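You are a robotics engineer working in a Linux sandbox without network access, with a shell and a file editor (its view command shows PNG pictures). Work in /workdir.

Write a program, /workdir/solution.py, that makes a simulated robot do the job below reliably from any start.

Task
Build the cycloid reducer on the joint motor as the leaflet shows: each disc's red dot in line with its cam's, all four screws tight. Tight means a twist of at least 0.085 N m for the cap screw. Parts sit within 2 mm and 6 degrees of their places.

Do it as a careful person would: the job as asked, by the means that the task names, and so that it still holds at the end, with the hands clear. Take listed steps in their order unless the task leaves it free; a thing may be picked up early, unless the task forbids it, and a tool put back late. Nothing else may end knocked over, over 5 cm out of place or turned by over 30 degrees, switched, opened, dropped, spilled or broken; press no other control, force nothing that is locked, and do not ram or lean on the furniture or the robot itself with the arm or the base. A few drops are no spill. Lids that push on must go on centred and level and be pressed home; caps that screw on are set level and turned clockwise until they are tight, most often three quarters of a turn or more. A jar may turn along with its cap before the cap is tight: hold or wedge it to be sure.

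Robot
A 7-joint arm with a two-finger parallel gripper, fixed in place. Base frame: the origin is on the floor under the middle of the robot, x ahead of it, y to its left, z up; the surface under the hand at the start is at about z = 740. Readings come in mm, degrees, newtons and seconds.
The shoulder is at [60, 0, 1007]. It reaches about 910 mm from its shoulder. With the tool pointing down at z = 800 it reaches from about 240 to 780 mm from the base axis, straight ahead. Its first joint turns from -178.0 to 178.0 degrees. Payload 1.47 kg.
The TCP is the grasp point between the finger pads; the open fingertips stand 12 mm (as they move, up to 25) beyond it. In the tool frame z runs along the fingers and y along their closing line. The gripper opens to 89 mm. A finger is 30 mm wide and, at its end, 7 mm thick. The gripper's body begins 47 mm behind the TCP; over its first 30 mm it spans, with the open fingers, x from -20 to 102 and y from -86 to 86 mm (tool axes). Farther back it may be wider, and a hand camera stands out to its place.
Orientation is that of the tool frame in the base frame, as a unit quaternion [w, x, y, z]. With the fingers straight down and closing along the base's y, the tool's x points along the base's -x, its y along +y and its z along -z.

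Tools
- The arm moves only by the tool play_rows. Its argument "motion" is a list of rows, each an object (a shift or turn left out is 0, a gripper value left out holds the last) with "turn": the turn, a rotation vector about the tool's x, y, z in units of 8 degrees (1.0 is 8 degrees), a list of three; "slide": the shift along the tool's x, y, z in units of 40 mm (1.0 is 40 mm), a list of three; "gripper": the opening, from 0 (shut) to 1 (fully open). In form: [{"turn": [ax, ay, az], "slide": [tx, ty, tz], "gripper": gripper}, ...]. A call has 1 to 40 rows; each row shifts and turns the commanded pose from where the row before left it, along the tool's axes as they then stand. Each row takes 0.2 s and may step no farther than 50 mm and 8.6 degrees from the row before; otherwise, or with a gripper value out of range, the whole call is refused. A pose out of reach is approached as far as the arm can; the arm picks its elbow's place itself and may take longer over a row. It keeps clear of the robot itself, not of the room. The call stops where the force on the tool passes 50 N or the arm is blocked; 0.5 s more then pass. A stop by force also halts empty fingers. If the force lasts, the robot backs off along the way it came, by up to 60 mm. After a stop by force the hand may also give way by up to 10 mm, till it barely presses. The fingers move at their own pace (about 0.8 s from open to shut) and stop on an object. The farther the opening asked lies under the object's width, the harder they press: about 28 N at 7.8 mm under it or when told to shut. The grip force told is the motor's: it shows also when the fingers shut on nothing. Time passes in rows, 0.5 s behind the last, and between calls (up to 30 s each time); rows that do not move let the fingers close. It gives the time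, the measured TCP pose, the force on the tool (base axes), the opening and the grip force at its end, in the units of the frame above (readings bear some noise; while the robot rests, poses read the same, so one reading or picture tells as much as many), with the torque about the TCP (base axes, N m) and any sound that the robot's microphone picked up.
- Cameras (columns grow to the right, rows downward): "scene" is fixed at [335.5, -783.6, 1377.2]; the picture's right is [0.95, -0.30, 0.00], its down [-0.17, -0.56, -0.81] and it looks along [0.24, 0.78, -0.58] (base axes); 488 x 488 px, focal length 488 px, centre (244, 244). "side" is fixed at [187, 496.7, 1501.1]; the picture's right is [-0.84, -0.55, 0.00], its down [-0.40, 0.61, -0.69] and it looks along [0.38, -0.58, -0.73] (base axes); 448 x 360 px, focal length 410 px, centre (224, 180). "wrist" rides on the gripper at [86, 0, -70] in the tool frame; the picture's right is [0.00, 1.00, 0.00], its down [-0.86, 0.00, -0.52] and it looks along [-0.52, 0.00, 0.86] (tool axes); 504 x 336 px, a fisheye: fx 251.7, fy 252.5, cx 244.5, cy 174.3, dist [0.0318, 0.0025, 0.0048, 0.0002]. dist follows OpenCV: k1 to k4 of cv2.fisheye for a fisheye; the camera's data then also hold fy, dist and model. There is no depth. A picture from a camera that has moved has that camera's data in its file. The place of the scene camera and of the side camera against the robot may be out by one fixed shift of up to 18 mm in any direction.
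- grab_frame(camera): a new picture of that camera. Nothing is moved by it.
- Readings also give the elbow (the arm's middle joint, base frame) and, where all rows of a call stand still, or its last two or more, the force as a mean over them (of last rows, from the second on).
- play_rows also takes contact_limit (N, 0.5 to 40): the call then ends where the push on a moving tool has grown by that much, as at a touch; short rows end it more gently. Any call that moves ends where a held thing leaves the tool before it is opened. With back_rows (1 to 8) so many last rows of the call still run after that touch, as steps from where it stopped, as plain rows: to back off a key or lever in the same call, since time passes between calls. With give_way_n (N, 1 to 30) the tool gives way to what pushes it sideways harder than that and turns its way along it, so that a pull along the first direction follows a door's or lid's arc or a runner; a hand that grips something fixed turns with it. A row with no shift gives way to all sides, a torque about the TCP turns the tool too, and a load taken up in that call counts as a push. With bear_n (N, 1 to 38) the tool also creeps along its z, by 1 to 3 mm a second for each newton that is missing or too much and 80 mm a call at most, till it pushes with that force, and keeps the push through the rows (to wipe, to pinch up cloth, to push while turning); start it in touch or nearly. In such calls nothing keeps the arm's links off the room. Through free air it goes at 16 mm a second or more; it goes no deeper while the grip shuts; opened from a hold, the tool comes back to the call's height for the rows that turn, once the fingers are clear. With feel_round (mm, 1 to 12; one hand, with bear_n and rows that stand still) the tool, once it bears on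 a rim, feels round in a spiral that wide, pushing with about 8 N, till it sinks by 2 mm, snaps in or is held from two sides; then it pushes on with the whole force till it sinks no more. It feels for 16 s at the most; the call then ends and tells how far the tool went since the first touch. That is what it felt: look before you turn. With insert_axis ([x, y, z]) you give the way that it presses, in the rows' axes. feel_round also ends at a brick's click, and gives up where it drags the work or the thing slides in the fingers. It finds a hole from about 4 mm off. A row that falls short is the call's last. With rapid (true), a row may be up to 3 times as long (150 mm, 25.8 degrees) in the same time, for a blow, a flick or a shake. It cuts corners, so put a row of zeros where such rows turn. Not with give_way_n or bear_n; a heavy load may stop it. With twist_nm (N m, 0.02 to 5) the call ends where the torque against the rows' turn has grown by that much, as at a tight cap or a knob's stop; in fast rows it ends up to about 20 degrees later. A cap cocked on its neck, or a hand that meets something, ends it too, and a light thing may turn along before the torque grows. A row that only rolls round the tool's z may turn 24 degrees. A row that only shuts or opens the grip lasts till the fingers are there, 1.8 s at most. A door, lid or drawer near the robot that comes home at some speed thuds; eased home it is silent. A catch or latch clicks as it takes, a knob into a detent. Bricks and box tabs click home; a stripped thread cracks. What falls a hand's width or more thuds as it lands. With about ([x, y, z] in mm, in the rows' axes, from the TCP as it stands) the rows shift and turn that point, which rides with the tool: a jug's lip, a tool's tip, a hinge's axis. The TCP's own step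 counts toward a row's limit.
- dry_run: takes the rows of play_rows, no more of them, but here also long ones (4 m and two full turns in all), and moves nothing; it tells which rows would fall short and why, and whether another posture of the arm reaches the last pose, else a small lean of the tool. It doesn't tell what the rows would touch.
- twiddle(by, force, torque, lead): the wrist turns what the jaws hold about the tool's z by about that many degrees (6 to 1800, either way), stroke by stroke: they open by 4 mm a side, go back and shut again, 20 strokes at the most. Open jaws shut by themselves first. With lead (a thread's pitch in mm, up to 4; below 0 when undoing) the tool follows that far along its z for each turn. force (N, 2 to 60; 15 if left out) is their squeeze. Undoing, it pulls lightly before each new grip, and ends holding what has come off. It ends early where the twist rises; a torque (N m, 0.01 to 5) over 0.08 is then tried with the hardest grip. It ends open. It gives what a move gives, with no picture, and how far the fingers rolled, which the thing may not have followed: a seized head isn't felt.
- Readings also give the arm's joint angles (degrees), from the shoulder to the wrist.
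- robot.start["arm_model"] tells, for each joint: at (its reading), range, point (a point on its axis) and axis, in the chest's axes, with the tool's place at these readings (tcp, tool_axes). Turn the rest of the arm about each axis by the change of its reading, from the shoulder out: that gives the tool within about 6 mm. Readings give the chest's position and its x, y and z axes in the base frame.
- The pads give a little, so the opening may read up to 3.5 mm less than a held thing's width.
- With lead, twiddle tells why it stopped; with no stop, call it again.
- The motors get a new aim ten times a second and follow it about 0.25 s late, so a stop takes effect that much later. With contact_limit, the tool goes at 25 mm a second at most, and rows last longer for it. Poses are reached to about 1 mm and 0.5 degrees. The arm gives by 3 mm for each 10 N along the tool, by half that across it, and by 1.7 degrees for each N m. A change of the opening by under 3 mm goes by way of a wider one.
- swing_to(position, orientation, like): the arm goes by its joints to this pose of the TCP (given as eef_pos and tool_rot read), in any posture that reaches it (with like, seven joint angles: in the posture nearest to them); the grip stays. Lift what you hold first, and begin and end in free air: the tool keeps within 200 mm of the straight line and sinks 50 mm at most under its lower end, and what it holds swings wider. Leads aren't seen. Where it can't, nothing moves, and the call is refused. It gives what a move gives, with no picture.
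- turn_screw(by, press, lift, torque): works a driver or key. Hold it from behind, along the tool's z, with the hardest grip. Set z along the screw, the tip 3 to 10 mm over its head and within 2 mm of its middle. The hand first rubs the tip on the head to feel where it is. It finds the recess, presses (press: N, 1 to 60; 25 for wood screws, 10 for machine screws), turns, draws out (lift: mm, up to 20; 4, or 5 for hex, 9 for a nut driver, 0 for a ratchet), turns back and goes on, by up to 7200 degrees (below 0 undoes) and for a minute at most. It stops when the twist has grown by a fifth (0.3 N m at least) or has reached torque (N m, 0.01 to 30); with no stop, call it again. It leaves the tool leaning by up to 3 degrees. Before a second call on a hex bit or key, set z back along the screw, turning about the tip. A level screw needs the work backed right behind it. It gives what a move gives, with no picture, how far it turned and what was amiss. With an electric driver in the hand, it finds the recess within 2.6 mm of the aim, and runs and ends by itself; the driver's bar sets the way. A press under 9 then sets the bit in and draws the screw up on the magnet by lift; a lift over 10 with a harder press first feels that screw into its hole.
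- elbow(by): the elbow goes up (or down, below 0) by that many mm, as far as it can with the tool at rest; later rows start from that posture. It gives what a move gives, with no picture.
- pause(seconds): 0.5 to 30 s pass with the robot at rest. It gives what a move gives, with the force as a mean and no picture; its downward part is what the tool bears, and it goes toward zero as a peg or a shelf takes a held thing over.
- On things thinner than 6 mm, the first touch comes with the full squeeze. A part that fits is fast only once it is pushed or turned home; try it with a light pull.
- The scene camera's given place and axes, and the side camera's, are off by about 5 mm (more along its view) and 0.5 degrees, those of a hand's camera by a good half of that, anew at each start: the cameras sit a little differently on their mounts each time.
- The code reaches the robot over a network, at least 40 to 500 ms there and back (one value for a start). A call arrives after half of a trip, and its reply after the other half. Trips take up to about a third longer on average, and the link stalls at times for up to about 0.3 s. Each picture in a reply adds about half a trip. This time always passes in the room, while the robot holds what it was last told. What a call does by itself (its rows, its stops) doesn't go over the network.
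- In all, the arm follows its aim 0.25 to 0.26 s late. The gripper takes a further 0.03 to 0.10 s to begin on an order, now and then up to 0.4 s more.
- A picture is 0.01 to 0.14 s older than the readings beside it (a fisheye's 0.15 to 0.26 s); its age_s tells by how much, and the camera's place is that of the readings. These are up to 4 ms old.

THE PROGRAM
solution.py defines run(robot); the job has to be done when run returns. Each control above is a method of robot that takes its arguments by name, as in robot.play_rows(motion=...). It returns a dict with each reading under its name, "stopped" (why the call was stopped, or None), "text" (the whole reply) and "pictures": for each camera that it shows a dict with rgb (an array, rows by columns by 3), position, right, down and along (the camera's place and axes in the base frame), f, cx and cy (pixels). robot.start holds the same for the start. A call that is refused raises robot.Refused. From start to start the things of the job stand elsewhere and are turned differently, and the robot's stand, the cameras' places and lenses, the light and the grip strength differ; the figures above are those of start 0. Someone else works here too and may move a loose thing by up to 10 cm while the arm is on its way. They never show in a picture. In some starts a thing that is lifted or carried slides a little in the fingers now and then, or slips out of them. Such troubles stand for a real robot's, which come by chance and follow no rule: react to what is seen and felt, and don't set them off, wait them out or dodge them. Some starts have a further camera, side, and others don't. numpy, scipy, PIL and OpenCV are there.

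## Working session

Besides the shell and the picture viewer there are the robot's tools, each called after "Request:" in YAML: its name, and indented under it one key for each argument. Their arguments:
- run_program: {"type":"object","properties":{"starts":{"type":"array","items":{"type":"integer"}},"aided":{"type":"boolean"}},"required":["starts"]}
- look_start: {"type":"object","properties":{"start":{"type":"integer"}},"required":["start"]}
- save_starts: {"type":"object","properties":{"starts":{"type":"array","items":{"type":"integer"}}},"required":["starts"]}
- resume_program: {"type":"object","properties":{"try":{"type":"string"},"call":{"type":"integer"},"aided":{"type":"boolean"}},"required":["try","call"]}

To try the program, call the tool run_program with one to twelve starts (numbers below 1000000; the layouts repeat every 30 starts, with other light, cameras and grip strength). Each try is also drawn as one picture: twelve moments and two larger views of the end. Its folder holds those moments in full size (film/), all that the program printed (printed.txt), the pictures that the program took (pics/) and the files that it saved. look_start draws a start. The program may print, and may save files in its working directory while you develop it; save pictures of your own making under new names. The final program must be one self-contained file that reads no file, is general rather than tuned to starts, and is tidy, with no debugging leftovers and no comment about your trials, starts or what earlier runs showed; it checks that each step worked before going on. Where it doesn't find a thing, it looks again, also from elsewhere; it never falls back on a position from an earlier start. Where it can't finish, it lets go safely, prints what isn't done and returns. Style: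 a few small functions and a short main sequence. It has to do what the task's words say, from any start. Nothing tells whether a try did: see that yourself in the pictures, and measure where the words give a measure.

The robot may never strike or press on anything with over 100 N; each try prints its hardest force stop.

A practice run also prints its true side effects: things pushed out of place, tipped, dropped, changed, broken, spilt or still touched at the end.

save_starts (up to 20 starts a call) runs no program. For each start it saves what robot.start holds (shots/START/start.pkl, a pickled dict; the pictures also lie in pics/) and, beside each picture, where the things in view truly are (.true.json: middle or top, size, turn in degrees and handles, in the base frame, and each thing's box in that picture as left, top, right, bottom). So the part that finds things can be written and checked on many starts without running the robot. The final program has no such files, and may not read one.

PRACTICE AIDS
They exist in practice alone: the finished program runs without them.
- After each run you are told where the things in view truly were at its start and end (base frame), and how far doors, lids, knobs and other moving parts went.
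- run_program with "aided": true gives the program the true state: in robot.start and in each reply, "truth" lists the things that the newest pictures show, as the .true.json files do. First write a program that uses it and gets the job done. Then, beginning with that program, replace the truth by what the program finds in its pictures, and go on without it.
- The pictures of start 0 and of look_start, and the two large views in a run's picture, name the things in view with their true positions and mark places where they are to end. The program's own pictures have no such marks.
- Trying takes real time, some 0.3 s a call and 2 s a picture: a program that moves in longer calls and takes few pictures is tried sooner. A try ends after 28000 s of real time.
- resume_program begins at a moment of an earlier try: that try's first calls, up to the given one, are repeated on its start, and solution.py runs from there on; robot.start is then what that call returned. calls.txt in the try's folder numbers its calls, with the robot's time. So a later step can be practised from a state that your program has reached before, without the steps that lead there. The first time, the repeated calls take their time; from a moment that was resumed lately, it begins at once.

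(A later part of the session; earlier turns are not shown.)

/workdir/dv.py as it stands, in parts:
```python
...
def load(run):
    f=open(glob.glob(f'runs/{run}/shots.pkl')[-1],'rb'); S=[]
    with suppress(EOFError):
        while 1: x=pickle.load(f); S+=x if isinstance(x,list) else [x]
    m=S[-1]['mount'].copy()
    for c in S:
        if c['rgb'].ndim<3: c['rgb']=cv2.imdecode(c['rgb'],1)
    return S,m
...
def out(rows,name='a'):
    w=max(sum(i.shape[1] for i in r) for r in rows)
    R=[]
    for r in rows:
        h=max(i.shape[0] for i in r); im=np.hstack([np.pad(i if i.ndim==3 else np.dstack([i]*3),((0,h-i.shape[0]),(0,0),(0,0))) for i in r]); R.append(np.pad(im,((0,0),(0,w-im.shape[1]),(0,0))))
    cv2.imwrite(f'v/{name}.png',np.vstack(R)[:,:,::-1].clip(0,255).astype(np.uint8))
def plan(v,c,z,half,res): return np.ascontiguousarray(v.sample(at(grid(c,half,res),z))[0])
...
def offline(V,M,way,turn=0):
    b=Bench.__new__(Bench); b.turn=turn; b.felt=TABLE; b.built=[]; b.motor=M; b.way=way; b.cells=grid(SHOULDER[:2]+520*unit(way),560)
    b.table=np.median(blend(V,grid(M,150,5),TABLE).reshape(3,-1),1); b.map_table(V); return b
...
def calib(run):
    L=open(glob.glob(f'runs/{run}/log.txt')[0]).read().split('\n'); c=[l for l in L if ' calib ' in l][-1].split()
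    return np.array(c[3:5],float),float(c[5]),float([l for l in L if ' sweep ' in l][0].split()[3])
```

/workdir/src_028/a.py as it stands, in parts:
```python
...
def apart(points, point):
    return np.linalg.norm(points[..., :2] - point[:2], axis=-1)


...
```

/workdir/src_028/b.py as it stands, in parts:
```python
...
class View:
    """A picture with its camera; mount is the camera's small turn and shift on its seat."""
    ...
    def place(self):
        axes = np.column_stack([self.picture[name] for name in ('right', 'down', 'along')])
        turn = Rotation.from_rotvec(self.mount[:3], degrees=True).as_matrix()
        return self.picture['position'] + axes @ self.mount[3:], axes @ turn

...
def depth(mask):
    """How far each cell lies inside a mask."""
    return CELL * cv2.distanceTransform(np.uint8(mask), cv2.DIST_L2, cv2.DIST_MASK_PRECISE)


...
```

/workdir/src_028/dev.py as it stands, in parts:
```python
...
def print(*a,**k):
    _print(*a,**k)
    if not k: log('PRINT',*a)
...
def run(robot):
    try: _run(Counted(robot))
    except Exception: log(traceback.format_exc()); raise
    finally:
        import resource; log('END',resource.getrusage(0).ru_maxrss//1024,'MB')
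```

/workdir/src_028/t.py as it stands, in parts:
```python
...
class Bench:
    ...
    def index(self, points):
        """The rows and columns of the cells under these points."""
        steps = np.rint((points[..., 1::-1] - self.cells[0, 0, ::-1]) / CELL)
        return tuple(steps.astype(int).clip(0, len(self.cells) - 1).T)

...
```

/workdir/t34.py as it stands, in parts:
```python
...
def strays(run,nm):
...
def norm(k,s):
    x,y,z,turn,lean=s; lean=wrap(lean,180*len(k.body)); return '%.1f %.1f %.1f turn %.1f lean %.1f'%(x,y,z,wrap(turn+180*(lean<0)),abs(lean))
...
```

```bash
cd /workdir; cat src/e.py
```

```text
# ---------------------------------------------------------------- handling

@contextmanager
def retrying():
    try:
        yield
    except Mishap as mishap:
        print(f'Trying again: {mishap}.')


def grasp_pose(contact, width, heading, tilt, shift):
    """The pose that has the pads' ends, that far off their middle, at a point of a part."""
    pad = contact + 3 * np.sin(np.radians(tilt)) * UP
    return Pose(pad - hand_axes(heading, tilt) @ [shift, 0, finger_reach(width)], heading, tilt)


def upright_grasps(part, seat):
    """The ways to grip a part that stands; only a plain one from above, on a measured part, serves to fit it."""
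    kind = part.kind
    headings = part.turn + np.linspace(0, 360, 14 if kind is DISC else 36, False)
    for (tilt, shift), (i, heading) in product(SLANTS[:-1], enumerate(headings)):
        contact, plain = part.xy, not (shift or part.lean)
        if kind is DISC and shift:
            contact = part.xy + (-1) ** i * 6.8 * unit(heading)
        elif kind is DISC:
            heading += 90
        if not plain or abs(wrap(seat.turn + heading - part.turn - azimuth(seat.xy), kind.period)) < 135:
            pose = grasp_pose(at(contact, part.z - kind.height / 2 + kind.tips), kind.width, heading, tilt, shift)
            yield Grasp(0.3 * (shift != 0) + tilt / 400, pose, kind.width + 9,
                        part._replace(lean=0), 'fit' if plain else 'stand', tilt)


def tipped_grasps(part):
    """The ways to grip a part that has tipped over: best so that a swing of the hand stands it up."""
    kind, rod = part.kind, part.kind in (ROLLER, SCREW)
    middle = at(part.xy, part.z - min(kind.radius * 2 / 3, kind.height * 0.4, 8) - 1.5)
    reverse = part._replace(turn=part.turn + 180, lean=180 - part.lean)
    for part, (tilt, shift) in product([part, reverse] if len(kind.body) == 1 else [part], SLANTS):
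        for (height, width), side in product(kind.waists, (1, -1)):
            upright = tilt - side * part.lean
            left = abs(upright - np.clip(upright, *TILTS))
            stands = left < 3 and height == kind.waists[0][0] if rod else left < 25
            contact = middle + (kind.height / 2 - height) * hand_axes(part.turn, part.lean)[:, 2]
            yield Grasp(0.3 * (not stands) + 0.2 * (width < kind.waists[0][1]) + tilt / 400 + stands * left / 250,
                        grasp_pose(contact, width, part.turn + 90 - 90 * side, tilt, shift), width + 9, part,
                        'stand' if stands else 'lay', np.clip(upright if stands else upright + 90 * side, *TILTS))
        if rod and abs(part.lean - 90) < 15:
            yield Grasp(0.45 + tilt / 400, grasp_pose(middle, kind.height, part.turn + 90, tilt, shift),
                        kind.height + 9, part, 'lay', tilt)


def pick(arm, bench, part, seat):
    """Grips a part where it is."""
    bench.forget(part)
    if part.kind is SCREW and not part.lean and part.z < PLATE:
        bench.socket = part.xy
    grasps = tipped_grasps(part) if part.lean > 20 else upright_grasps(part, seat)
    _, pose, opening, part, use, rest = bench.safest(grasps)
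    kind, margin = part.kind, rims(part)[:, 2].max() + 5 - pose.tcp[2] + finger_reach(opening)
    arm.travel(raised(pose, margin + 35), opening)
    if arm.lower(pose, margin):
        if arm.tcp[2] > pose.tcp[2] + 6:
            bench.note_touch()
            raise Mishap(f'the fingers did not get down beside the {kind.name}')
        arm.lift(1.5)
    arm.grip(opening - 19)
    if abs(arm.width + 9 - opening) > (2.5 if use == 'fit' else 3.5):
        arm.grip(opening)
        raise Mishap(f'the grip missed the {kind.name}')
    if kind is DISC and use == 'fit':
        xy, turn = measure(arm.look(), kind, part.xy, part.z - kind.height / 2)
        part = part._replace(xy=xy, turn=turn)
    held = (rims(part) - arm.tcp) @ arm.axes
    held[:, 1] -= held[:2, 1].mean() * (kind is not DISC)
    arm.hold = Hold(kind, arm.width, held, part.turn - arm.heading, use, rest)
    if part.z < PLATE - 15 and apart(part.xy, bench.motor) < 70:
        outwards = at(25 * unit(bearing_of(part.xy - bench.motor)), 4)
        arm.move(Pose(arm.tcp + outwards, arm.heading, arm.tilt), step=4, contact_limit=8)


def best_lie(bench, kind, spot):
    """The way that the foot of a part lying at a spot should point, for the hand to stand it up."""
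    lean = 120 if kind is FLANGE else 89
    lying = [Part(kind, spot, TABLE + kind.radius, turn, lean, 0) for turn in range(0, 360, 20)]
    return bench.safest([grasp for part in lying for grasp in tipped_grasps(part)]).part.turn


def set_down(arm, bench):
    """Stands or lays what the hand holds on a free place; a screw that can stand goes into the rack."""
    kind, width, held, _, use, rest = arm.hold
    racked = kind is SCREW and use != 'lay' and bench.socket is not None
    spot, choices = bench.socket if racked else bench.free_spot(arm.tcp), []
    aim = use == 'lay' and best_lie(bench, kind, spot)
    for heading in range(0, 360, 20):
        points = held @ hand_axes(heading, rest).T
        askew = abs(wrap(bearing_of(points[0] - points[1]) - aim, 180 * len(kind.body))) * (use == 'lay')
        tcp = at(spot - (points[:2].mean(0) if use == 'lay' else points[0])[:2], TABLE - points[:, 2].min())
        choices.append((askew / 1000, Pose(tcp + 16 * racked * UP, heading, rest), width + 12))
    pose = bench.safest(choices)[1]
    arm.travel(raised(pose, 70))
    if racked:
        for offset in np.vstack([(0, 0), 1.8 * around(6), 3.5 * around(12)]):
            arm.lower(pose._replace(tcp=pose.tcp + at(offset, -5)), 26, step=2, limit=2.5)
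            if arm.tcp[2] < pose.tcp[2] + 8:
                break
            arm.lift(5, step=5)
    elif not arm.lower(raised(pose, -55), 67, step=2, limit=3):
        plain = Pose(at(spot, TABLE + 15), arm.heading, 0)
        arm.travel(raised(plain, 90))
        arm.lower(plain, 75, step=2, limit=3)
    arm.grip(width + 12)
    arm.lift(kind.height, step=10)
    bench.parts.append(standing(kind, spot, TABLE + 4 * racked))


def gather(arm, bench, seat):
    """Stands up on a free place a part of this kind that has fallen, if there is one."""
    for _ in range(7):
        with retrying():
            if arm.hold:
                set_down(arm, bench)
            stray = bench.search(seat.kind)
            if not stray:
                return
            pick(arm, bench, stray, seat)
            if arm.hold.use != 'lay':
                return set_down(arm, bench)


def fetch(arm, bench, seat):
    """Gets the part for a seat into a plain grip from above, by way of a free place if need be."""
    for _ in range(4):
        pick(arm, bench, bench.find(seat.kind), seat)
        if arm.hold.use == 'fit':
            break
        set_down(arm, bench)
    else:
        raise Mishap(f'the {seat.kind.name} could not be gripped from above')
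    if seat.kind is FLANGE:
        spot, foot = bench.free_spot(arm.tcp), arm.hold.rims[0]
        arm.travel(Pose(at(spot + 45 * unit(azimuth(spot)), CLEAR + foot[2]), azimuth(spot), 0), rest=2)
        turn = pin_turn(arm.look(), arm.tcp + arm.axes @ foot, arm.heading)
        arm.hold = arm.hold._replace(turn=turn - arm.heading)
    elif seat.kind is ROLLER:
        arm.hold = arm.hold._replace(turn=90)


def sink(arm, home, entry):
    """Lowers the held part into a seat that begins that far above home, easing it in; gives the gap left."""
    def gap():
        return arm.tcp[2] - home.tcp[2]

    start, down = np.inf, (-UP @ hand_axes(home.heading, home.tilt)).tolist()
    arm.lower(raised(home, -5), entry + 8, step=2)
    for _ in range(5):
        caught = gap()
        if 1.2 < caught < entry - 1.5:
            arm.play([{}] * 6, bear_n=9, give_way_n=1.5, insert_axis=down)
        if gap() > max(3, caught - 1):
            arm.play([{}] * 3, bear_n=10, feel_round=3, insert_axis=down)
        if gap() < 1.2 or gap() > start - 1 or apart(arm.tcp, home.tcp) > 4:
            break
        start = gap()
        arm.lift(-5 - start, step=2, contact_limit=5)
    return gap()


def insert(arm, seat):
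    """Puts the held part on its seat, allowing for a slide in the fingers; gives the hand's pose there."""
    kind, foot, turn = arm.hold.kind, arm.hold.rims[0], arm.hold.turn
    way = azimuth(seat.xy)
    heading = way + wrap(seat.turn - turn - way, kind.period)
    for twist in (0, 3, -3, 6, -6) if kind in (FLANGE, BRASS, BLACK) else (0, 0):
        home = Pose(at(seat.xy, seat.foot) - hand_axes(heading + twist) @ foot, heading + twist, 0)
        arm.travel(raised(home, CLEAR - seat.foot))
        if sink(arm, home, seat.entry - seat.foot) < 7.5:
            if apart(arm.tcp, home.tcp) < 3.5:
                return home
            break
        arm.lift(home.tcp[2] + seat.entry + 3 - seat.foot - arm.tcp[2], step=5)
    raise Mishap(f'the {kind.name} did not go in')


def square_cam(arm, grip, flat):
    """Leans the held disc, and so its cam, on the shaft's flat and slides it up and down: the cam turns true."""
    strokes = [{'slide': [0, 0, step / 40]} for step in (-2, -2, 2, 2) * 2]
    arm.play([{}] * 5 + strokes, bear_n=7, give_way_n=1, insert_axis=(at(-unit(flat), 0) @ arm.axes).tolist())
    arm.settle(grip)


def regrip(arm, kind, grip):
    """Takes hold of a part on its seat; tells whether it is there."""
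    margin = kind.height - kind.tips + 6
    arm.travel(raised(grip, margin + 10), kind.width + 9)
    arm.lower(grip, margin)
    arm.grip(kind.width - 10)
    return abs(arm.width - kind.width) < 2.5 and arm.tcp[2] < grip.tcp[2] + 3


def align(arm, bench, seat, home):
    """Lets go of a seated cam, disc or cover, looks, and grips it again till it is turned right.

    Tells whether it is, and its turn.
    """
    kind, grip = seat.kind, home._replace(tcp=at(home.tcp, min(arm.tcp[2], home.tcp[2] + 1) + 0.5))
    for attempt in range(5):
        if kind is DISC:
            square_cam(arm, grip._replace(tcp=at(grip.tcp, arm.tcp[2])), bench.turn)
        arm.grip(kind.width + 9)
        view = bench.look_down(seat.xy, seat.foot + kind.height)
        xy, turn = measure(view, kind, seat.xy, seat.foot, fit_circle)
        error = wrap(turn - seat.turn, kind.period)
        cam_error = kind is DISC and wrap(dot_bearing(view, (xy + seat.xy) / 2, seat.foot + 10, 6.4) - seat.turn)
        if apart(xy, seat.xy) > 3:
            break
        if abs(error) < {DISC: 2, COVER: 0.8}.get(kind, 2.5) * (1 + attempt / 5) and abs(cam_error) < 3 + attempt / 2:
            return True, turn
        if not regrip(arm, kind, grip):
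            break
        grip = grip._replace(heading=grip.heading - error)
        arm.move(grip)
    arm.grip(kind.width + 9)
    return False, turn


def top_error(arm, seat):
    """Feels with the fingertips how much too high a part's top stands; -10 if nothing is there."""
    kind, way = seat.kind, azimuth(seat.xy)
    opening = 0.73 * kind.width * (kind.width > 12)
    top = Pose(at(seat.xy, seat.foot + kind.height + finger_reach(opening)), way + wrap(seat.turn - way, 180), 0)
    arm.travel(raised(top, CLEAR + 3 - seat.foot - kind.height), opening, rest=2)
    arm.lower(raised(top, -10), max(15, seat.entry + 13 - seat.foot - kind.height), step=2, limit=3)
    return arm.tcp[2] - top.tcp[2]


def install(arm, bench, seat):
    """Builds the held part in and feels that it is down; takes it out again if it doesn't sit right."""
    kind, home, true, turn = seat.kind, insert(arm, seat), True, seat.turn
    if kind is SCREW:
        arm.twiddle(720)
    elif kind in (BRASS, BLACK, DISC, COVER):
        true, turn = align(arm, bench, seat, home)
    else:
        arm.grip(kind.width + 6)
    error = top_error(arm, seat)
    if not -8 < error < 2:
        error = top_error(arm, seat)
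    if error < -8:
        raise Mishap(f'the {kind.name} is not on its seat')
    if error > 2 or not true:
        pick(arm, bench, standing(kind, seat.xy, seat.foot + error, turn), seat)
        raise Mishap(f'the {kind.name} did not sit right')
    bench.built.append(standing(kind, seat.xy, seat.foot))


def fit(arm, bench, seat):
    """Fetches a part and builds it in, starting over after a mishap."""
    bench.felt = TABLE
    bench.note_motor()
    for attempt in range(6):
        with retrying():
            if attempt:
                gather(arm, bench, seat)
            if arm.hold:
                set_down(arm, bench)
            fetch(arm, bench, seat)
            return install(arm, bench, seat)
    raise Stuck(f'the {seat.kind.name} could not be fitted')


def tighten(arm, seat):
    """Turns a started screw with the fingers; tells whether it got tight with its head down."""
    grip = grasp_pose(at(seat.xy, seat.foot + SCREW.tips - 3), SCREW.width, azimuth(seat.xy), 0, 0)
    for _ in range(10):
        with retrying():
            if not regrip(arm, SCREW, grip):
                arm.grip(SCREW.width + 9)
            elif arm.twiddle(1800):
                arm.twiddle(180, force=60, torque=0.14)
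                if arm.twiddle(90, force=60) and top_error(arm, seat) < -6.3:
                    return True
    return False


def seats(motor, turn):
    """The leaflet's steps in their order; turn is the way to the red dot on the motor's plate."""
    holes, offset = plate_holes(motor, turn), 2 * unit(turn)
    return [Seat(BRASS, motor + offset, turn, 832, PLATE),
            Seat(DISC, motor + offset, turn, 812.4, PLATE),
            Seat(BLACK, motor - offset, turn + 180, 832, 812.4),
            Seat(DISC, motor - offset, turn + 180, 822.8, 812.4),
            *(Seat(ROLLER, hole, bearing_of(hole - motor), 822.4, 792) for hole in holes[[0, 4, 2, 6, 1, 5, 3, 7]]),
            Seat(FLANGE, motor, turn, 822.4, 803.5),
            Seat(BEARING, motor, turn, 858.5, 834.5),
            Seat(COVER, motor, turn, 838, PLATE),
            *(Seat(SCREW, hole, turn, 846, PLATE) for hole in holes[[8, 10, 9, 11]])]


def run(robot):
    arm, bench, steps = Arm(robot), None, seats(np.zeros(2), 0)
    try:
        bench = Bench(arm)
        steps = seats(bench.motor, bench.turn)
        for seat in steps:
            fit(arm, bench, seat)
        loose = sum(not tighten(arm, seat) for seat in steps if seat.kind is SCREW)
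        print(f'Not done: {loose} of the screws did not feel tight.' if loose else 'The reducer is built.')
    except (Stuck, Mishap) as trouble:
        left = [seat.kind.name for seat in steps[len(bench.built) if bench else 0:]]
        print(f'Stopped: {trouble}. Not done:', ', '.join([*left, 'tightening the screws']))
        with suppress(Mishap):
            if arm.hold:
                set_down(arm, bench)
    with suppress(Mishap):
        arm.grip(arm.width + 5)
        arm.lift(max(0, 1000 - arm.tcp[2]))
```

```bash
cd /workdir; cat t34.py; cat dv.py; cat src/dev.py; ls shots | head -40; python3 - <<'P'
import json,glob
f=sorted(glob.glob('shots/*/pics/*scene*.true.json'))
print(len(f))
d=json.load(open(f[0]))
print(json.dumps(d)[:3000])
P
```

```text
from dv import *
import sys
MIDWAY=TABLE+35

K={k.name.replace(' ','_'):k for k in (COVER,FLANGE,BEARING,BRASS,BLACK,DISC,ROLLER,SCREW)}
def strays(run,nm):
    S,m=load(run); M,T,way=calib(run)
    V=lambda c:View(c,m,c['width'])
    first=[V(c) for c in S[:19]]
    b=offline(first,M,way,T)
    for v in first: v.mask(M,66,PLATE,CLEAR-8)
    st=seats(M,T); n=0
    for l in open(f'runs/{run}/log.txt'):
        w=l.split()
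        if w[2:3]==['FIT']: n+=1
        if w[2:3]==['stray']: last=l
        if w[2:3]==['search'] and w[4]=='True':
            e=int(w[-1])
            while S[e-1]['tag']!='search': e-=1
            mv=[c for c in S[:e] if c['tag']=='note_motor'][-nm:]
            b.built=[standing(s.kind,s.xy,s.foot) for s in st[:n]]
            yield b,K[w[3]],[V(c) for c in S[e-19-nm:e]],first+[V(c) for c in mv],last
def norm(k,s):
    x,y,z,turn,lean=s; lean=wrap(lean,180*len(k.body)); return '%.1f %.1f %.1f turn %.1f lean %.1f'%(x,y,z,wrap(turn+180*(lean<0)),abs(lean))
if __name__=='__main__':
  for run in sys.argv[1:]:
    for b,k,new,old,l in strays(run,3 if run<'025' else 5):
        xy=np.array(l[l.index('[')+1:l.index(']')].split(),float)
        cells=grid(xy,150); t=time.time()
        P=list(changes(k,zip(new,old),cells,b.table))
        ceil=cv2.dilate(np.float32(np.where(b.key,TABLE,b.relief())),disc(15))[b.index(cells)].T
        p=fit_stray(k,P,cells,ceil)
        print(run,l[l.index('('):].strip(),'\n      ',p.xy,np.array(p[2:]),'%.1fs'%(time.time()-t),flush=True)
import pickle,time,glob,sys,json
exec(''.join(open(f'/workdir/src/{n}.py').read() for n in 'abcdste'))
np.set_printoptions(precision=2,suppress=True,linewidth=170)
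def load(run):
    f=open(glob.glob(f'runs/{run}/shots.pkl')[-1],'rb'); S=[]
    with suppress(EOFError):
        while 1: x=pickle.load(f); S+=x if isinstance(x,list) else [x]
    m=S[-1]['mount'].copy()
    for c in S:
        if c['rgb'].ndim<3: c['rgb']=cv2.imdecode(c['rgb'],1)
    return S,m
def views(S,m,tag): return [View(c,m,c['width']) for c in S if c['tag']==tag]
def out(rows,name='a'):
    w=max(sum(i.shape[1] for i in r) for r in rows)
    R=[]
    for r in rows:
        h=max(i.shape[0] for i in r); im=np.hstack([np.pad(i if i.ndim==3 else np.dstack([i]*3),((0,h-i.shape[0]),(0,0),(0,0))) for i in r]); R.append(np.pad(im,((0,0),(0,w-im.shape[1]),(0,0))))
    cv2.imwrite(f'v/{name}.png',np.vstack(R)[:,:,::-1].clip(0,255).astype(np.uint8))
def plan(v,c,z,half,res): return np.ascontiguousarray(v.sample(at(grid(c,half,res),z))[0])
def motor(run):
    l=[x for x in open(glob.glob(f'runs/{run}/log.txt')[-1]) if x.startswith('calib')][0].replace('[',' ').replace(']',' ').split()
    return np.array(l[1:3],float),float(l[3])
NAMES={'brass cam':BRASS,'black cam':BLACK,'cycloid disc':DISC,'reducer cover':COVER,'ball bearing':BEARING,'output flange':FLANGE,'cap screw':SCREW,'steel roller':ROLLER}
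def things(s): return json.load(open(f'shots/{s%30}/pics/000_scene.true.json'))['things']
def offline(V,M,way,turn=0):
    b=Bench.__new__(Bench); b.turn=turn; b.felt=TABLE; b.built=[]; b.motor=M; b.way=way; b.cells=grid(SHOULDER[:2]+520*unit(way),560)
    b.table=np.median(blend(V,grid(M,150,5),TABLE).reshape(3,-1),1); b.map_table(V); return b
def chartpic(b,T=()):
    im=cv2.applyColorMap(np.uint8(((b.heights-740)*1.8).clip(0,255)),cv2.COLORMAP_TURBO)[:,:,::-1].copy(); im[~b.top&(b.heights==740)]=100
    px=lambda p:tuple(np.int32((np.array(p[:2])-b.cells[0,0])/CELL))
    for t in T: cv2.circle(im,px(t['centre']),2,(255,0,0),-1)
    for p in b.parts: cv2.circle(im,px(p.xy),int(p.kind.radius/CELL),(255,255,255),1); cv2.putText(im,f'{p.kind.name[:3]}{p.score:.1f}',px(p.xy+8),0,.35,(255,255,0),1)
    return im
def mosaic(V,cells,z):
    tot=0;w=1e-6
    for v in V:
        eye=v.place()[0]; c,seen=v.sample(at(cells,z)); sh=seen*np.exp(-12*((cells-eye[:2])**2).sum(2)/(eye[2]-z)**2); tot=tot+c*sh[...,None]; w=w+sh
    return (tot/w[...,None])[::-1]
def calib(run):
    L=open(glob.glob(f'runs/{run}/log.txt')[0]).read().split('\n'); c=[l for l in L if ' calib ' in l][-1].split()
    return np.array(c[3:5],float),float(c[5]),float([l for l in L if ' sweep ' in l][0].split()[3])


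import pickle, time, traceback
LOG=open('log.txt','w'); SHOTS=[]; PK=open('shots.pkl','wb'); TAG=['']; ARM=[None]; TRUTH=[None]
def fmt(x):
    if isinstance(x,Kind): return x.name.replace(' ','_')
    if isinstance(x,(Arm,Bench,View)): return ''
    if isinstance(x,np.ndarray): return '['+' '.join('%.1f'%v for v in x.ravel()[:8 if x.ndim<2 else 3])+']'
    if isinstance(x,(float,np.floating)): return '%.1f'%x
    if isinstance(x,(tuple,list)): return '('+' '.join(fmt(v) for v in x[:20])+')'
    return str(x)
def log(*a): _print('%6.1f #%d'%(ARM[0].reply['t'] if ARM[0] else 0,CALLS[0]),*[fmt(x) for x in a],file=LOG,flush=True)
CALLS=[0]
class Counted:
    def __init__(s,r): s.r=r; s.start=r.start; s.Refused=r.Refused
    def __getattr__(s,n):
        def f(**k):
            try: r=getattr(s.r,n)(**k); CALLS[0]+=1
            except s.Refused as x: log('REFUSED',n,str(x)[:200]); raise
            for l in r.get('text','').split('\n'):
                if any(w in l for w in ('thud','click','crack','sound')): log('    sound',l[:200])
            U=r.get('truth') if isinstance(r,dict) else None
            if U: TRUTH[0]=U['things'] if isinstance(U,dict) else U
            if n in('twiddle',) or 'bear_n' in k or (r.get('stopped') and 'changed by as much' not in r['stopped']):
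                log('   ',n,{a:b for a,b in k.items() if a!='motion'},np.array(r['eef_pos']),'F',np.array(r['force']),'w',r['grip_width'],r.get('fingers rolled',''),(r['stopped'] or '')[:90 if n!='twiddle' else 300])
            elif 'contact_limit' in k: log('    touch' if r['stopped'] else '    free',np.array(r['eef_pos']),'F',np.array(r['force']))
            return r
        return f
def near(xy,kind=None):
    T=[t for t in TRUTH[0] or [] if kind is None or kind.name.split()[-1] in t['name'] and (kind not in (BRASS,BLACK) or kind.name in t['name'])]
    if not T: return ''
    t=min(T,key=lambda t:apart(np.array(t['centre']),xy)); return 'true',np.array(t['centre'])-at(xy,0),t['yaw'],t['tilt'],t.get('foot_top_z')
def _look(self):
    c=self.robot.grab_frame(camera='wrist')['pictures']['wrist']
    SHOTS.append(0); pickle.dump(dict(c,rgb=cv2.imencode('.png',c['rgb'])[1],tcp=self.tcp,R=self.axes,tag=TAG[0],truth=TRUTH[0],width=self.width,mount=self.mount.copy(),t=self.reply['t']),PK); PK.flush()
    return View(c,self.mount,self.width,Pose(self.tcp,self.heading,self.tilt))
Arm.look=_look
def trace(owner,name,after):
    f=getattr(owner,name) if owner else globals()[name]
    def g(*a,**k):
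        old=TAG[0]; TAG[0]=name
        try: r=f(*a,**k)
        except Exception as e: log('!',name,repr(e)); raise
        finally: TAG[0]=old
        x=after(r,*a)
        if x: log(*x)
        return r
    setattr(owner,name,g) if owner else globals().__setitem__(name,g)
_init=Arm.__init__
def init(self,robot): _init(self,robot); ARM[0]=self
Arm.__init__=init
trace(Bench,'sweep',lambda r,b:('sweep',b.way))
trace(None,'calibrate',lambda r,*a:('calib %.2f %.2f %.2f %.3f'%(*r[0],r[1],r[2]),a[0][0].mount.round(2).tolist()))
trace(Bench,'find_motor',lambda r,b:None)
def plist(P): return ' '.join('%s%s%.1f'%(p.kind.name[:3]+'_'*bool(p.lean),fmt(p.xy.round()).replace('.0',''),p.score) for p in P)
trace(Bench,'map_table',lambda r,b,v:('chart',plist(b.parts)))
trace(Bench,'chart',lambda r,b,v,*_:len(v)>2 and ('chart',plist(r)))
trace(Bench,'look_round',lambda r,b,xy:('  round',xy,'shot',len(SHOTS)-2,' '.join('%s%s%.1f'%(p.kind.name[:3]+'_'*bool(p.lean),fmt(p.xy-xy),p.score) for p in b.parts if apart(p.xy,xy)<70)))
trace(Bench,'look_down',lambda r,b,xy,top:None)
trace(Bench,'note_motor',lambda r,b:None)
trace(Bench,'examine',lambda r,b,p:r is None and ('  REJECT',p.kind,p.xy,'shot',len(SHOTS)-1,*near(p.xy,p.kind)))
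trace(Bench,'find',lambda r,b,k:('  find',r.kind,r.xy,r.turn,'shot',len(SHOTS)-1,*near(r.xy,r.kind)))
trace(Bench,'search',lambda r,b,k:('  search',k,bool(r),'shot',len(SHOTS)))
trace(None,'fit_stray',lambda r,k,*_:('  stray',r[:5],'%.2f'%r.score,*near(r.xy,k)))
trace(Bench,'safest',lambda r,b,c:r[2]!=89 and ('  pose',r[1].tcp,'rel %.0f'%wrap(r[1].heading-azimuth(r[1].tcp)),'t',r[1].tilt,r[2],*r[4:]))
trace(None,'pick',lambda r,a,*_:('  held',a.hold,'w',a.width,np.array(a.reply['joint angles']).round()))
trace(None,'set_down',lambda r,a,b:('  set down',b.parts[-1].xy))
trace(None,'pin_turn',lambda r,v,foot,h:('  pins',r,'shot',len(SHOTS)-1,*near(foot,FLANGE)))
trace(None,'sink',lambda r,a,home,e:('  sink',a.tcp-home.tcp,'rel %.0f'%wrap(a.heading-azimuth(a.tcp))))
trace(None,'measure',lambda r,v,k,xy,f,*_:f>TABLE+10 and ('  seated',r[0]-xy,r[1],'shot',len(SHOTS)-1,*near(xy,k)))
trace(None,'top_error',lambda r,a,s:('  top',r))
trace(None,'tighten',lambda r,a,s:('TIGHT',r))
trace(None,'fit',lambda r,a,b,s:('FIT',s.kind))
_print=print
def print(*a,**k):
    _print(*a,**k)
    if not k: log('PRINT',*a)
trace(Arm,'unwind',lambda r,a,w:('  unwind',np.array(a.reply['joint angles']).round(),'HOLD'*bool(a.hold)))
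_move=Arm.move
def move(self,pose,*a,**k):
    r=_move(self,pose,*a,**k)
    if not r and np.linalg.norm(self.tcp-within_reach(pose).tcp)>8: log('  SHORT',self.tcp,pose,np.array(self.reply['joint angles']).round(),TAG[0])
    return r
Arm.move=move
trace(Bench,'note_touch',lambda r,b:('  bump',b.arm.tcp))
_play=Arm.play
def play(self,rows,**k):
    h=self.hold
    try: return _play(self,rows,**k)
    except Mishap:
        log('SLIP',h and h.kind,self.tcp,TAG[0],'w',self.width,'asked',self.squeeze); self.robot.grab_frame(camera='scene')
        raise
Arm.play=play
_run=run
def run(robot):
    try: _run(Counted(robot))
    except Exception: log(traceback.format_exc()); raise
    finally:
        import resource; log('END',resource.getrusage(0).ru_maxrss//1024,'MB')
0
1
10
11
12
13
14
15
16
17
18
19
2
20
21
22
23
24
25
26
27
28
29
3
4
5
6
7
8
9
30
{"time_s": 0.0, "things": [{"name": "brass cam", "centre": [739.0, -217.0, 745.0], "size": [20.0, 20.0, 10.0], "yaw": 78.0, "tilt": 0, "foot_top_z": [740.0, 750.0], "box": [357, 304, 369, 315]}, {"name": "cycloid disc", "centre": [438.0, 200.0, 745.0], "size": [59.0, 60.0, 10.0], "yaw": 35.0, "tilt": 0, "foot_top_z": [740.0, 750.0]}, {"name": "black cam", "centre": [743.0, -131.0, 745.0], "size": [20.0, 20.0, 10.0], "yaw": 166.0, "tilt": 0, "foot_top_z": [740.0, 750.0], "box": [338, 275, 349, 285]}, {"name": "cycloid disc", "centre": [681.0, 86.0, 745.0], "size": [59.0, 60.0, 10.0], "yaw": 107.0, "tilt": 0, "foot_top_z": [740.0, 750.0], "box": [263, 218, 289, 236]}, {"name": "steel roller", "centre": [795.0, 105.0, 762.0], "size": [12.0, 12.0, 44.0], "yaw": 17.0, "tilt": 0, "foot_top_z": [740.0, 784.0], "box": [315, 200, 322, 218]}, {"name": "steel roller", "centre": [724.0, -2.0, 762.0], "size": [12.0, 12.0, 44.0], "yaw": 153.0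, "tilt": 0, "foot_top_z": [740.0, 784.0], "box": [305, 229, 312, 248]}, {"name": "steel roller", "centre": [425.0, -71.0, 762.0], "size": [12.0, 12.0, 44.0], "yaw": -124.0, "tilt": 0, "foot_top_z": [740.0, 784.0], "box": [175, 277, 183, 297]}, {"name": "steel roller", "centre": [487.0, -92.0, 762.0], "size": [12.0, 12.0, 44.0], "yaw": 12.0, "tilt": 0, "foot_top_z": [740.0, 784.0], "box": [210, 277, 217, 298]}, {"name": "steel roller", "centre": [484.0, -15.0, 762.0], "size": [12.0, 12.0, 44.0], "yaw": 51.0, "tilt": 0, "foot_top_z": [740.0, 784.0], "box": [199, 254, 206, 274]}, {"name": "steel roller", "centre": [454.0, -20.0, 762.0], "size": [12.0, 12.0, 44.0], "yaw": 82.0, "tilt": 0, "foot_top_z": [740.0, 784.0], "box": [185, 258, 192, 278]}, {"name": "steel roller", "centre": [737.0, -82.0, 762.0], "size": [12.0, 12.0, 44.0], "yaw": -130.0, "tilt": 0, "foot_top_z": [740.0, 784.0], "box": [327, 250, 335, 269]}, {"name": "steel roller", "centre": [766.0, 80.0, 762.0], "size": [12.0, 12.0, 44.0], "yaw": -178.0, "tilt": 0, "foot_top_z": [740.0, 784.0], "box": [308, 207, 315, 225]}, {"name": "output flange", "centre": [524.0, -180.0, 767.0], "size": [50.0, 50.0, 55.0], "yaw": -176.0, "tilt": 0, "foot_top_z": [740.0, 795.0], "box": [232, 297, 260, 331]}, {"name": "ball bearing", "centre": [673.0, -148.0, 745.0], "size": [40.0, 40.0, 10.0], "yaw": -3.0, "tilt": 0, "foot_top_z": [740.0, 750.0], "box": [304, 284, 326, 301]}, {"name": "reducer cover", "centre": [729.0, -311.0, 767.0], "size": [92.0, 92.0, 54.0], "yaw": -161.0, "tilt": 0, "foot_top_z": [740.0, 794.0], "box": [348, 306, 428, 378]}, {"name": "cap screw", "centre": [544.0, -367.0, 772.0], "size": [10.0, 10.0, 56.0], "yaw": -90.0, "tilt": 0, "foot_top_z": [744.0, 800.0], "box": [295, 376, 302, 393]}]}
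```

```bash
cd /workdir; python3 - <<'P'
import json,glob,numpy as np
names=set()
for s in range(30):
    T=[]
    for f in glob.glob(f'shots/{s}/pics/*.true.json'):
        T+=json.load(open(f))['things']
    names|={t['name'] for t in T}
    K=[t for t in T if 'key' in t['name']]
    if K:
        k=np.array(K[0]['centre'][:2])
        d=sorted((round(np.linalg.norm(np.array(t['centre'][:2])-k)),t['name']) for t in T if 'key' not in t['name'])
        print(s,K[0]['name'],K[0]['centre'],K[0]['size'],d[:1])
print(names)
P
grep -n "find steel\|find roller\|stray\|PRINT\|SLIP" runs/028_start250/log.txt | sed -n 1,70p | cut -c1-170
```

```text
{'steel roller', 'cap screw', 'cycloid disc', 'black cam', 'brass cam', 'ball bearing', 'output flange', 'reducer cover'}
11: 127.7 #82 PRINT Trying again: the grip missed the brass cam.
14: 206.0 #135   stray (brass_cam [681.8 37.4] 750.4 172.8 86.0) 0.19
40: 315.6 #205 SLIP disc [575.9 318.5 837.5] set_down w 49.0 asked 49.3
42: 315.6 #206 PRINT Trying again: the disc slipped out of the fingers.
45: 412.9 #267   stray (disc [643.8 -71.3] 795.3 -91.6 70.8) 0.11
104: 702.1 #448   find roller [693.5 151.2] 0.0 shot 133
117: 766.1 #493   find roller [707.2 239.2] 0.0 shot 141
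130: 825.2 #531   find roller [513.4 265.5] 0.0 shot 149
137: 844.3 #544 SLIP roller [618.7 70.9 925.9] fit w 2.0 asked 2.0
138: 844.3 #545 PRINT Trying again: the roller slipped out of the fingers.
141: 949.5 #614   stray (roller [597.7 232.8] 760.5 105.0 36.5) 0.36
144: 969.0 #622   find roller [541.8 -46.8] 0.0 shot 181
157:1031.7 #665   find roller [491.7 189.8] 0.0 shot 189
170:1088.8 #705   find roller [513.4 20.4] 0.0 shot 197
183:1147.0 #746   find roller [797.8 -160.7] 0.0 shot 205
193:1184.2 #772   find roller [528.7 -130.7] 0.0 shot 208
206:1239.8 #813   find roller [547.4 24.0] 90.0 shot 215
214:1263.6 #826 SLIP roller [533.0 -49.2 914.5] set_down w 2.2 asked 2.0
216:1263.6 #827 PRINT Trying again: the roller slipped out of the fingers.
219:1346.6 #881   stray (roller [547.0 -59.6] 747.6 -61.2 89) 0.54
228:1376.0 #892 SLIP roller [543.0 -27.3 915.5] set_down w 1.3 asked 2.0
230:1376.0 #893 PRINT Trying again: the roller slipped out of the fingers.
233:1456.5 #946   stray (roller [597.7 231.7] 761.8 104.5 32.1) 0.27
239:1485.3 #954 PRINT Trying again: the grip missed the roller.
242:1572.3 #1007   stray (roller [597.2 229.4] 766.0 87.8 33.1) 0.28
248:1605.2 #1018 PRINT Trying again: the grip missed the roller.
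251:1686.0 #1071   stray (roller [597.5 229.8] 764.4 105.4 34.5) 0.27
257:1716.6 #1081 PRINT Trying again: the grip missed the roller.
260:1798.1 #1134   stray (roller [596.7 232.4] 760.9 105.7 33.3) 0.28
266:1827.2 #1143 PRINT Trying again: the grip missed the roller.
269:1908.1 #1196   stray (roller [597.5 229.7] 765.5 100.4 32.5) 0.28
275:1936.8 #1207 PRINT Trying again: the grip missed the roller.
278:2017.3 #1260   stray (roller [596.9 231.0] 763.0 103.3 33.3) 0.27
284:2043.7 #1268 PRINT Trying again: the grip missed the roller.
289:2111.7 #1315   find roller [680.1 -424.1] 0.0 shot 412
293:2117.3 #1318 PRINT Trying again: the hand met something on its way.
296:2175.7 #1369   stray (roller [598.1 232.2] 761.9 110.1 31.0) 0.27
302:2219.9 #1379 PRINT Trying again: the grip missed the roller.
305:2277.2 #1429   stray (roller [501.1 313.0] 747.4 52.6 89) 0.54
316:2345.2 #1456   find roller [540.3 317.2] 0.0 shot 463
334:2445.7 #1534 PRINT Trying again: no roller was found.
337:2538.3 #1587   stray (roller [675.2 -416.8] 787.7 -27.3 19.4) 0.22
343:2556.0 #1591 PRINT Trying again: the fingers did not get down beside the roller.
347:2637.7 #1644   stray (roller [706.9 -426.9] 849.1 -4.3 45.9) 0.34
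353:2661.1 #1654 PRINT Trying again: the grip missed the roller.
356:2719.8 #1704   stray (roller [707.8 -430.7] 844.3 -35.4 34.2) 0.34
362:2759.6 #1711 PRINT Trying again: the grip missed the roller.
365:2817.7 #1761   stray (roller [703.5 -427.5] 850.6 -7.1 45.9) 0.33
371:2861.6 #1770 PRINT Trying again: the grip missed the roller.
374:2919.8 #1821   stray (roller [702.9 -427.2] 851.6 -5.5 45.9) 0.33
380:2960.5 #1827 PRINT Trying again: the grip missed the roller.
383:3021.1 #1878   stray (roller [704.1 -427.9] 849.8 -8.4 45.1) 0.33
389:3061.8 #1884 PRINT Trying again: the grip missed the roller.
392:3119.3 #1934   stray (roller [703.0 -427.6] 851.5 -7.5 45.8) 0.34
398:3159.0 #1943 PRINT Trying again: the grip missed the roller.
403:3231.8 #1991   find roller [679.2 -407.1] 0.0 shot 679
412:3248.7 #2000 PRINT Trying again: the fingers did not get down beside the roller.
415:3336.5 #2058   stray (roller [703.3 -426.7] 850.7 -5.8 46.9) 0.33
418:3356.4 #2066   find roller [701.2 -373.1] 0.0 shot 708
427:3373.7 #2075 PRINT Trying again: the fingers did not get down beside the roller.
430:3458.7 #2129   stray (roller [681.1 -367.3] 847.9 -117.8 6.4) 0.35
433:3478.4 #2137   find roller [608.6 -397.0] 0.0 shot 736
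438:3490.5 #2145 PRINT Trying again: the grip missed the roller.
441:3546.8 #2195   stray (roller [681.2 -367.3] 847.1 -116.8 7.0) 0.35
447:3586.6 #2201 PRINT Trying again: the grip missed the roller.
450:3644.5 #2252   stray (roller [681.1 -367.8] 847.5 -115.7 6.8) 0.36
456:3681.4 #2258 PRINT Trying again: the grip missed the roller.
459:3739.3 #2309   stray (roller [681.1 -367.1] 847.8 -117.9 6.4) 0.35
465:3782.1 #2318 PRINT Trying again: the grip missed the roller.
468:3841.9 #2369   stray (roller [681.1 -367.4] 847.7 -117.6 6.7) 0.36
```

```bash
cd /workdir; cat > t37.py <<'P'
from dv import *
from multiprocessing import Pool
def f(run):
    try:
        S,m=load(run); M,T,way=calib(run)
        b=offline([View(c,m,c['width']) for c in S[:19]],M,way,T)
        d=depth(b.key==0)
        s=int(run.split('start')[1])
        k=b.cells[b.key>0].mean(0)
        return run,s%30,k.round(),sorted((round(float(d[b.index(p.xy)])),p.kind.name,round(float(p.score),1)) for p in b.parts)[:2],len(b.parts)
    except Exception as e: return run,repr(e)
runs=[r.split('/')[1] for r in sorted(glob.glob('runs/02[4568]_start*'))]
seen={}
for r in runs: seen[int(r.split('start')[1])%30]=r
with Pool(4) as p:
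    for x in p.imap(f,list(seen.values())): print(x,flush=True)
P
nproc; time python3 t37.py
```

```text
2
('026_start230', 20, array([ 687., -397.]), [(53, 'screw', 1.7), (80, 'screw', 1.6)], 19)
('026_start231', 21, array([700., 207.]), [(60, 'screw', 1.7), (86, 'screw', 1.6)], 20)
('026_start232', 22, array([593., 174.]), [(0, 'roller', 1.2), (58, 'screw', 1.5)], 20)
('026_start233', 23, array([628., 204.]), [(62, 'screw', 1.5), (87, 'screw', 1.4)], 19)
('026_start234', 24, array([599., 244.]), [(55, 'screw', 1.6), (83, 'screw', 1.6)], 20)
('026_start235', 25, array([628., 209.]), [(55, 'screw', 1.7), (81, 'screw', 1.7)], 19)
('026_start236', 26, array([665., 169.]), [(60, 'screw', 1.5), (88, 'screw', 1.6)], 20)
('026_start237', 27, array([595., 171.]), [(58, 'screw', 1.5), (81, 'bearing', 2.7)], 20)
('026_start238', 28, array([700., 207.]), [(58, 'screw', 1.7), (86, 'screw', 1.7)], 19)
('026_start239', 29, array([ 684., -396.]), [(22, 'roller', 1.0), (51, 'screw', 1.7)], 20)
('028_start250', 10, array([ 687., -398.]), [(52, 'screw', 1.7), (80, 'screw', 1.7)], 19)
('028_start252', 12, array([ 636., -398.]), [(54, 'screw', 1.6), (58, 'flange', 1.7)], 21)
('025_start210', 0, array([ 636., -398.]), [(55, 'screw', 1.7), (83, 'screw', 1.7)], 19)
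('025_start211', 1, array([593., 172.]), [(57, 'screw', 1.6), (73, 'flange', 2.1)], 20)
('025_start212', 2, array([442.,  -2.]), [(60, 'screw', 1.7), (66, 'cover', 2.1)], 19)
('025_start213', 3, array([700., 208.]), [(61, 'screw', 1.7), (87, 'screw', 1.6)], 19)
('025_start214', 4, array([ 640., -396.]), [(57, 'screw', 1.6), (83, 'screw', 1.7)], 20)
('025_start215', 5, array([ 686., -398.]), [(53, 'screw', 1.7), (74, 'flange', 2.6)], 19)
('028_start246', 6, array([593., 172.]), [(58, 'screw', 1.5), (84, 'screw', 1.7)], 22)
('025_start217', 7, array([ 592., -398.]), [(60, 'screw', 1.6), (86, 'screw', 1.6)], 19)
('025_start218', 8, array([ 637., -397.]), [(53, 'screw', 1.7), (82, 'screw', 1.7)], 22)
('028_start249', 9, array([593., 173.]), [(0, 'roller', 1.5), (2, 'roller', 1.0)], 21)
('028_start254', 14, array([700., 274.]), [(58, 'screw', 1.7), (86, 'screw', 1.6)], 20)
('028_start255', 15, array([ 646., -397.]), [(71, 'screw', 1.6), (77, 'cover', 1.6)], 18)
('028_start251', 11, array([ 592., -398.]), [(59, 'screw', 1.7), (87, 'screw', 1.6)], 19)
('028_start253', 13, array([630., 277.]), [(60, 'screw', 1.7), (74, 'flange', 1.9)], 19)
('028_start256', 16, array([ 542., -200.]), [(60, 'screw', 1.7), (87, 'screw', 1.6)], 19)
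('028_start257', 17, array([594., 172.]), [(61, 'screw', 1.4), (88, 'screw', 1.5)], 19)
('028_start258', 18, array([666., 171.]), [(58, 'screw', 1.7), (87, 'screw', 1.7)], 20)
('028_start259', 19, array([ 687., -396.]), [(54, 'screw', 1.6), (80, 'screw', 1.6)], 19)
real	5m44.589s
user	10m53.377s
sys	0m21.732s
```

```bash
cd /workdir; cat > t38.py <<'P'
from t34 import *
run='028_start250'
for i,(b,k,new,old,l) in enumerate(strays(run,5)):
    if '597' in l:
        xy=np.array([597.,231.])
        V=sorted(new,key=lambda v:apart(v.place()[0],xy))[:4]
        O=[old[new.index(v)] for v in V]
        out([[plan(v,xy,760,60,.4)[::-1] for v in V],[plan(v,xy,760,60,.4)[::-1] for v in O]])
        print([v.place()[0] for v in V]); break
P
python3 t38.py
```

```text
[array([ 656.93,  242.43, 1041.51]), array([ 536.1 ,  214.53, 1027.93]), array([ 579.75,  379.75, 1041.82]), array([ 698.75,   92.05, 1043.72])]
```

View /workdir/v/a.png

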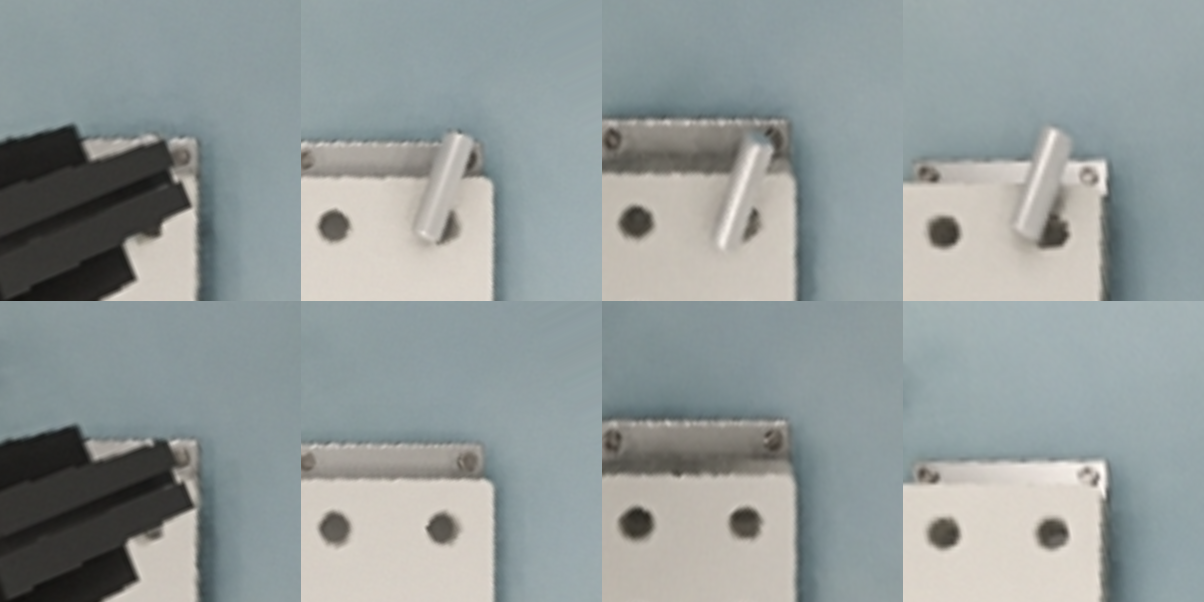

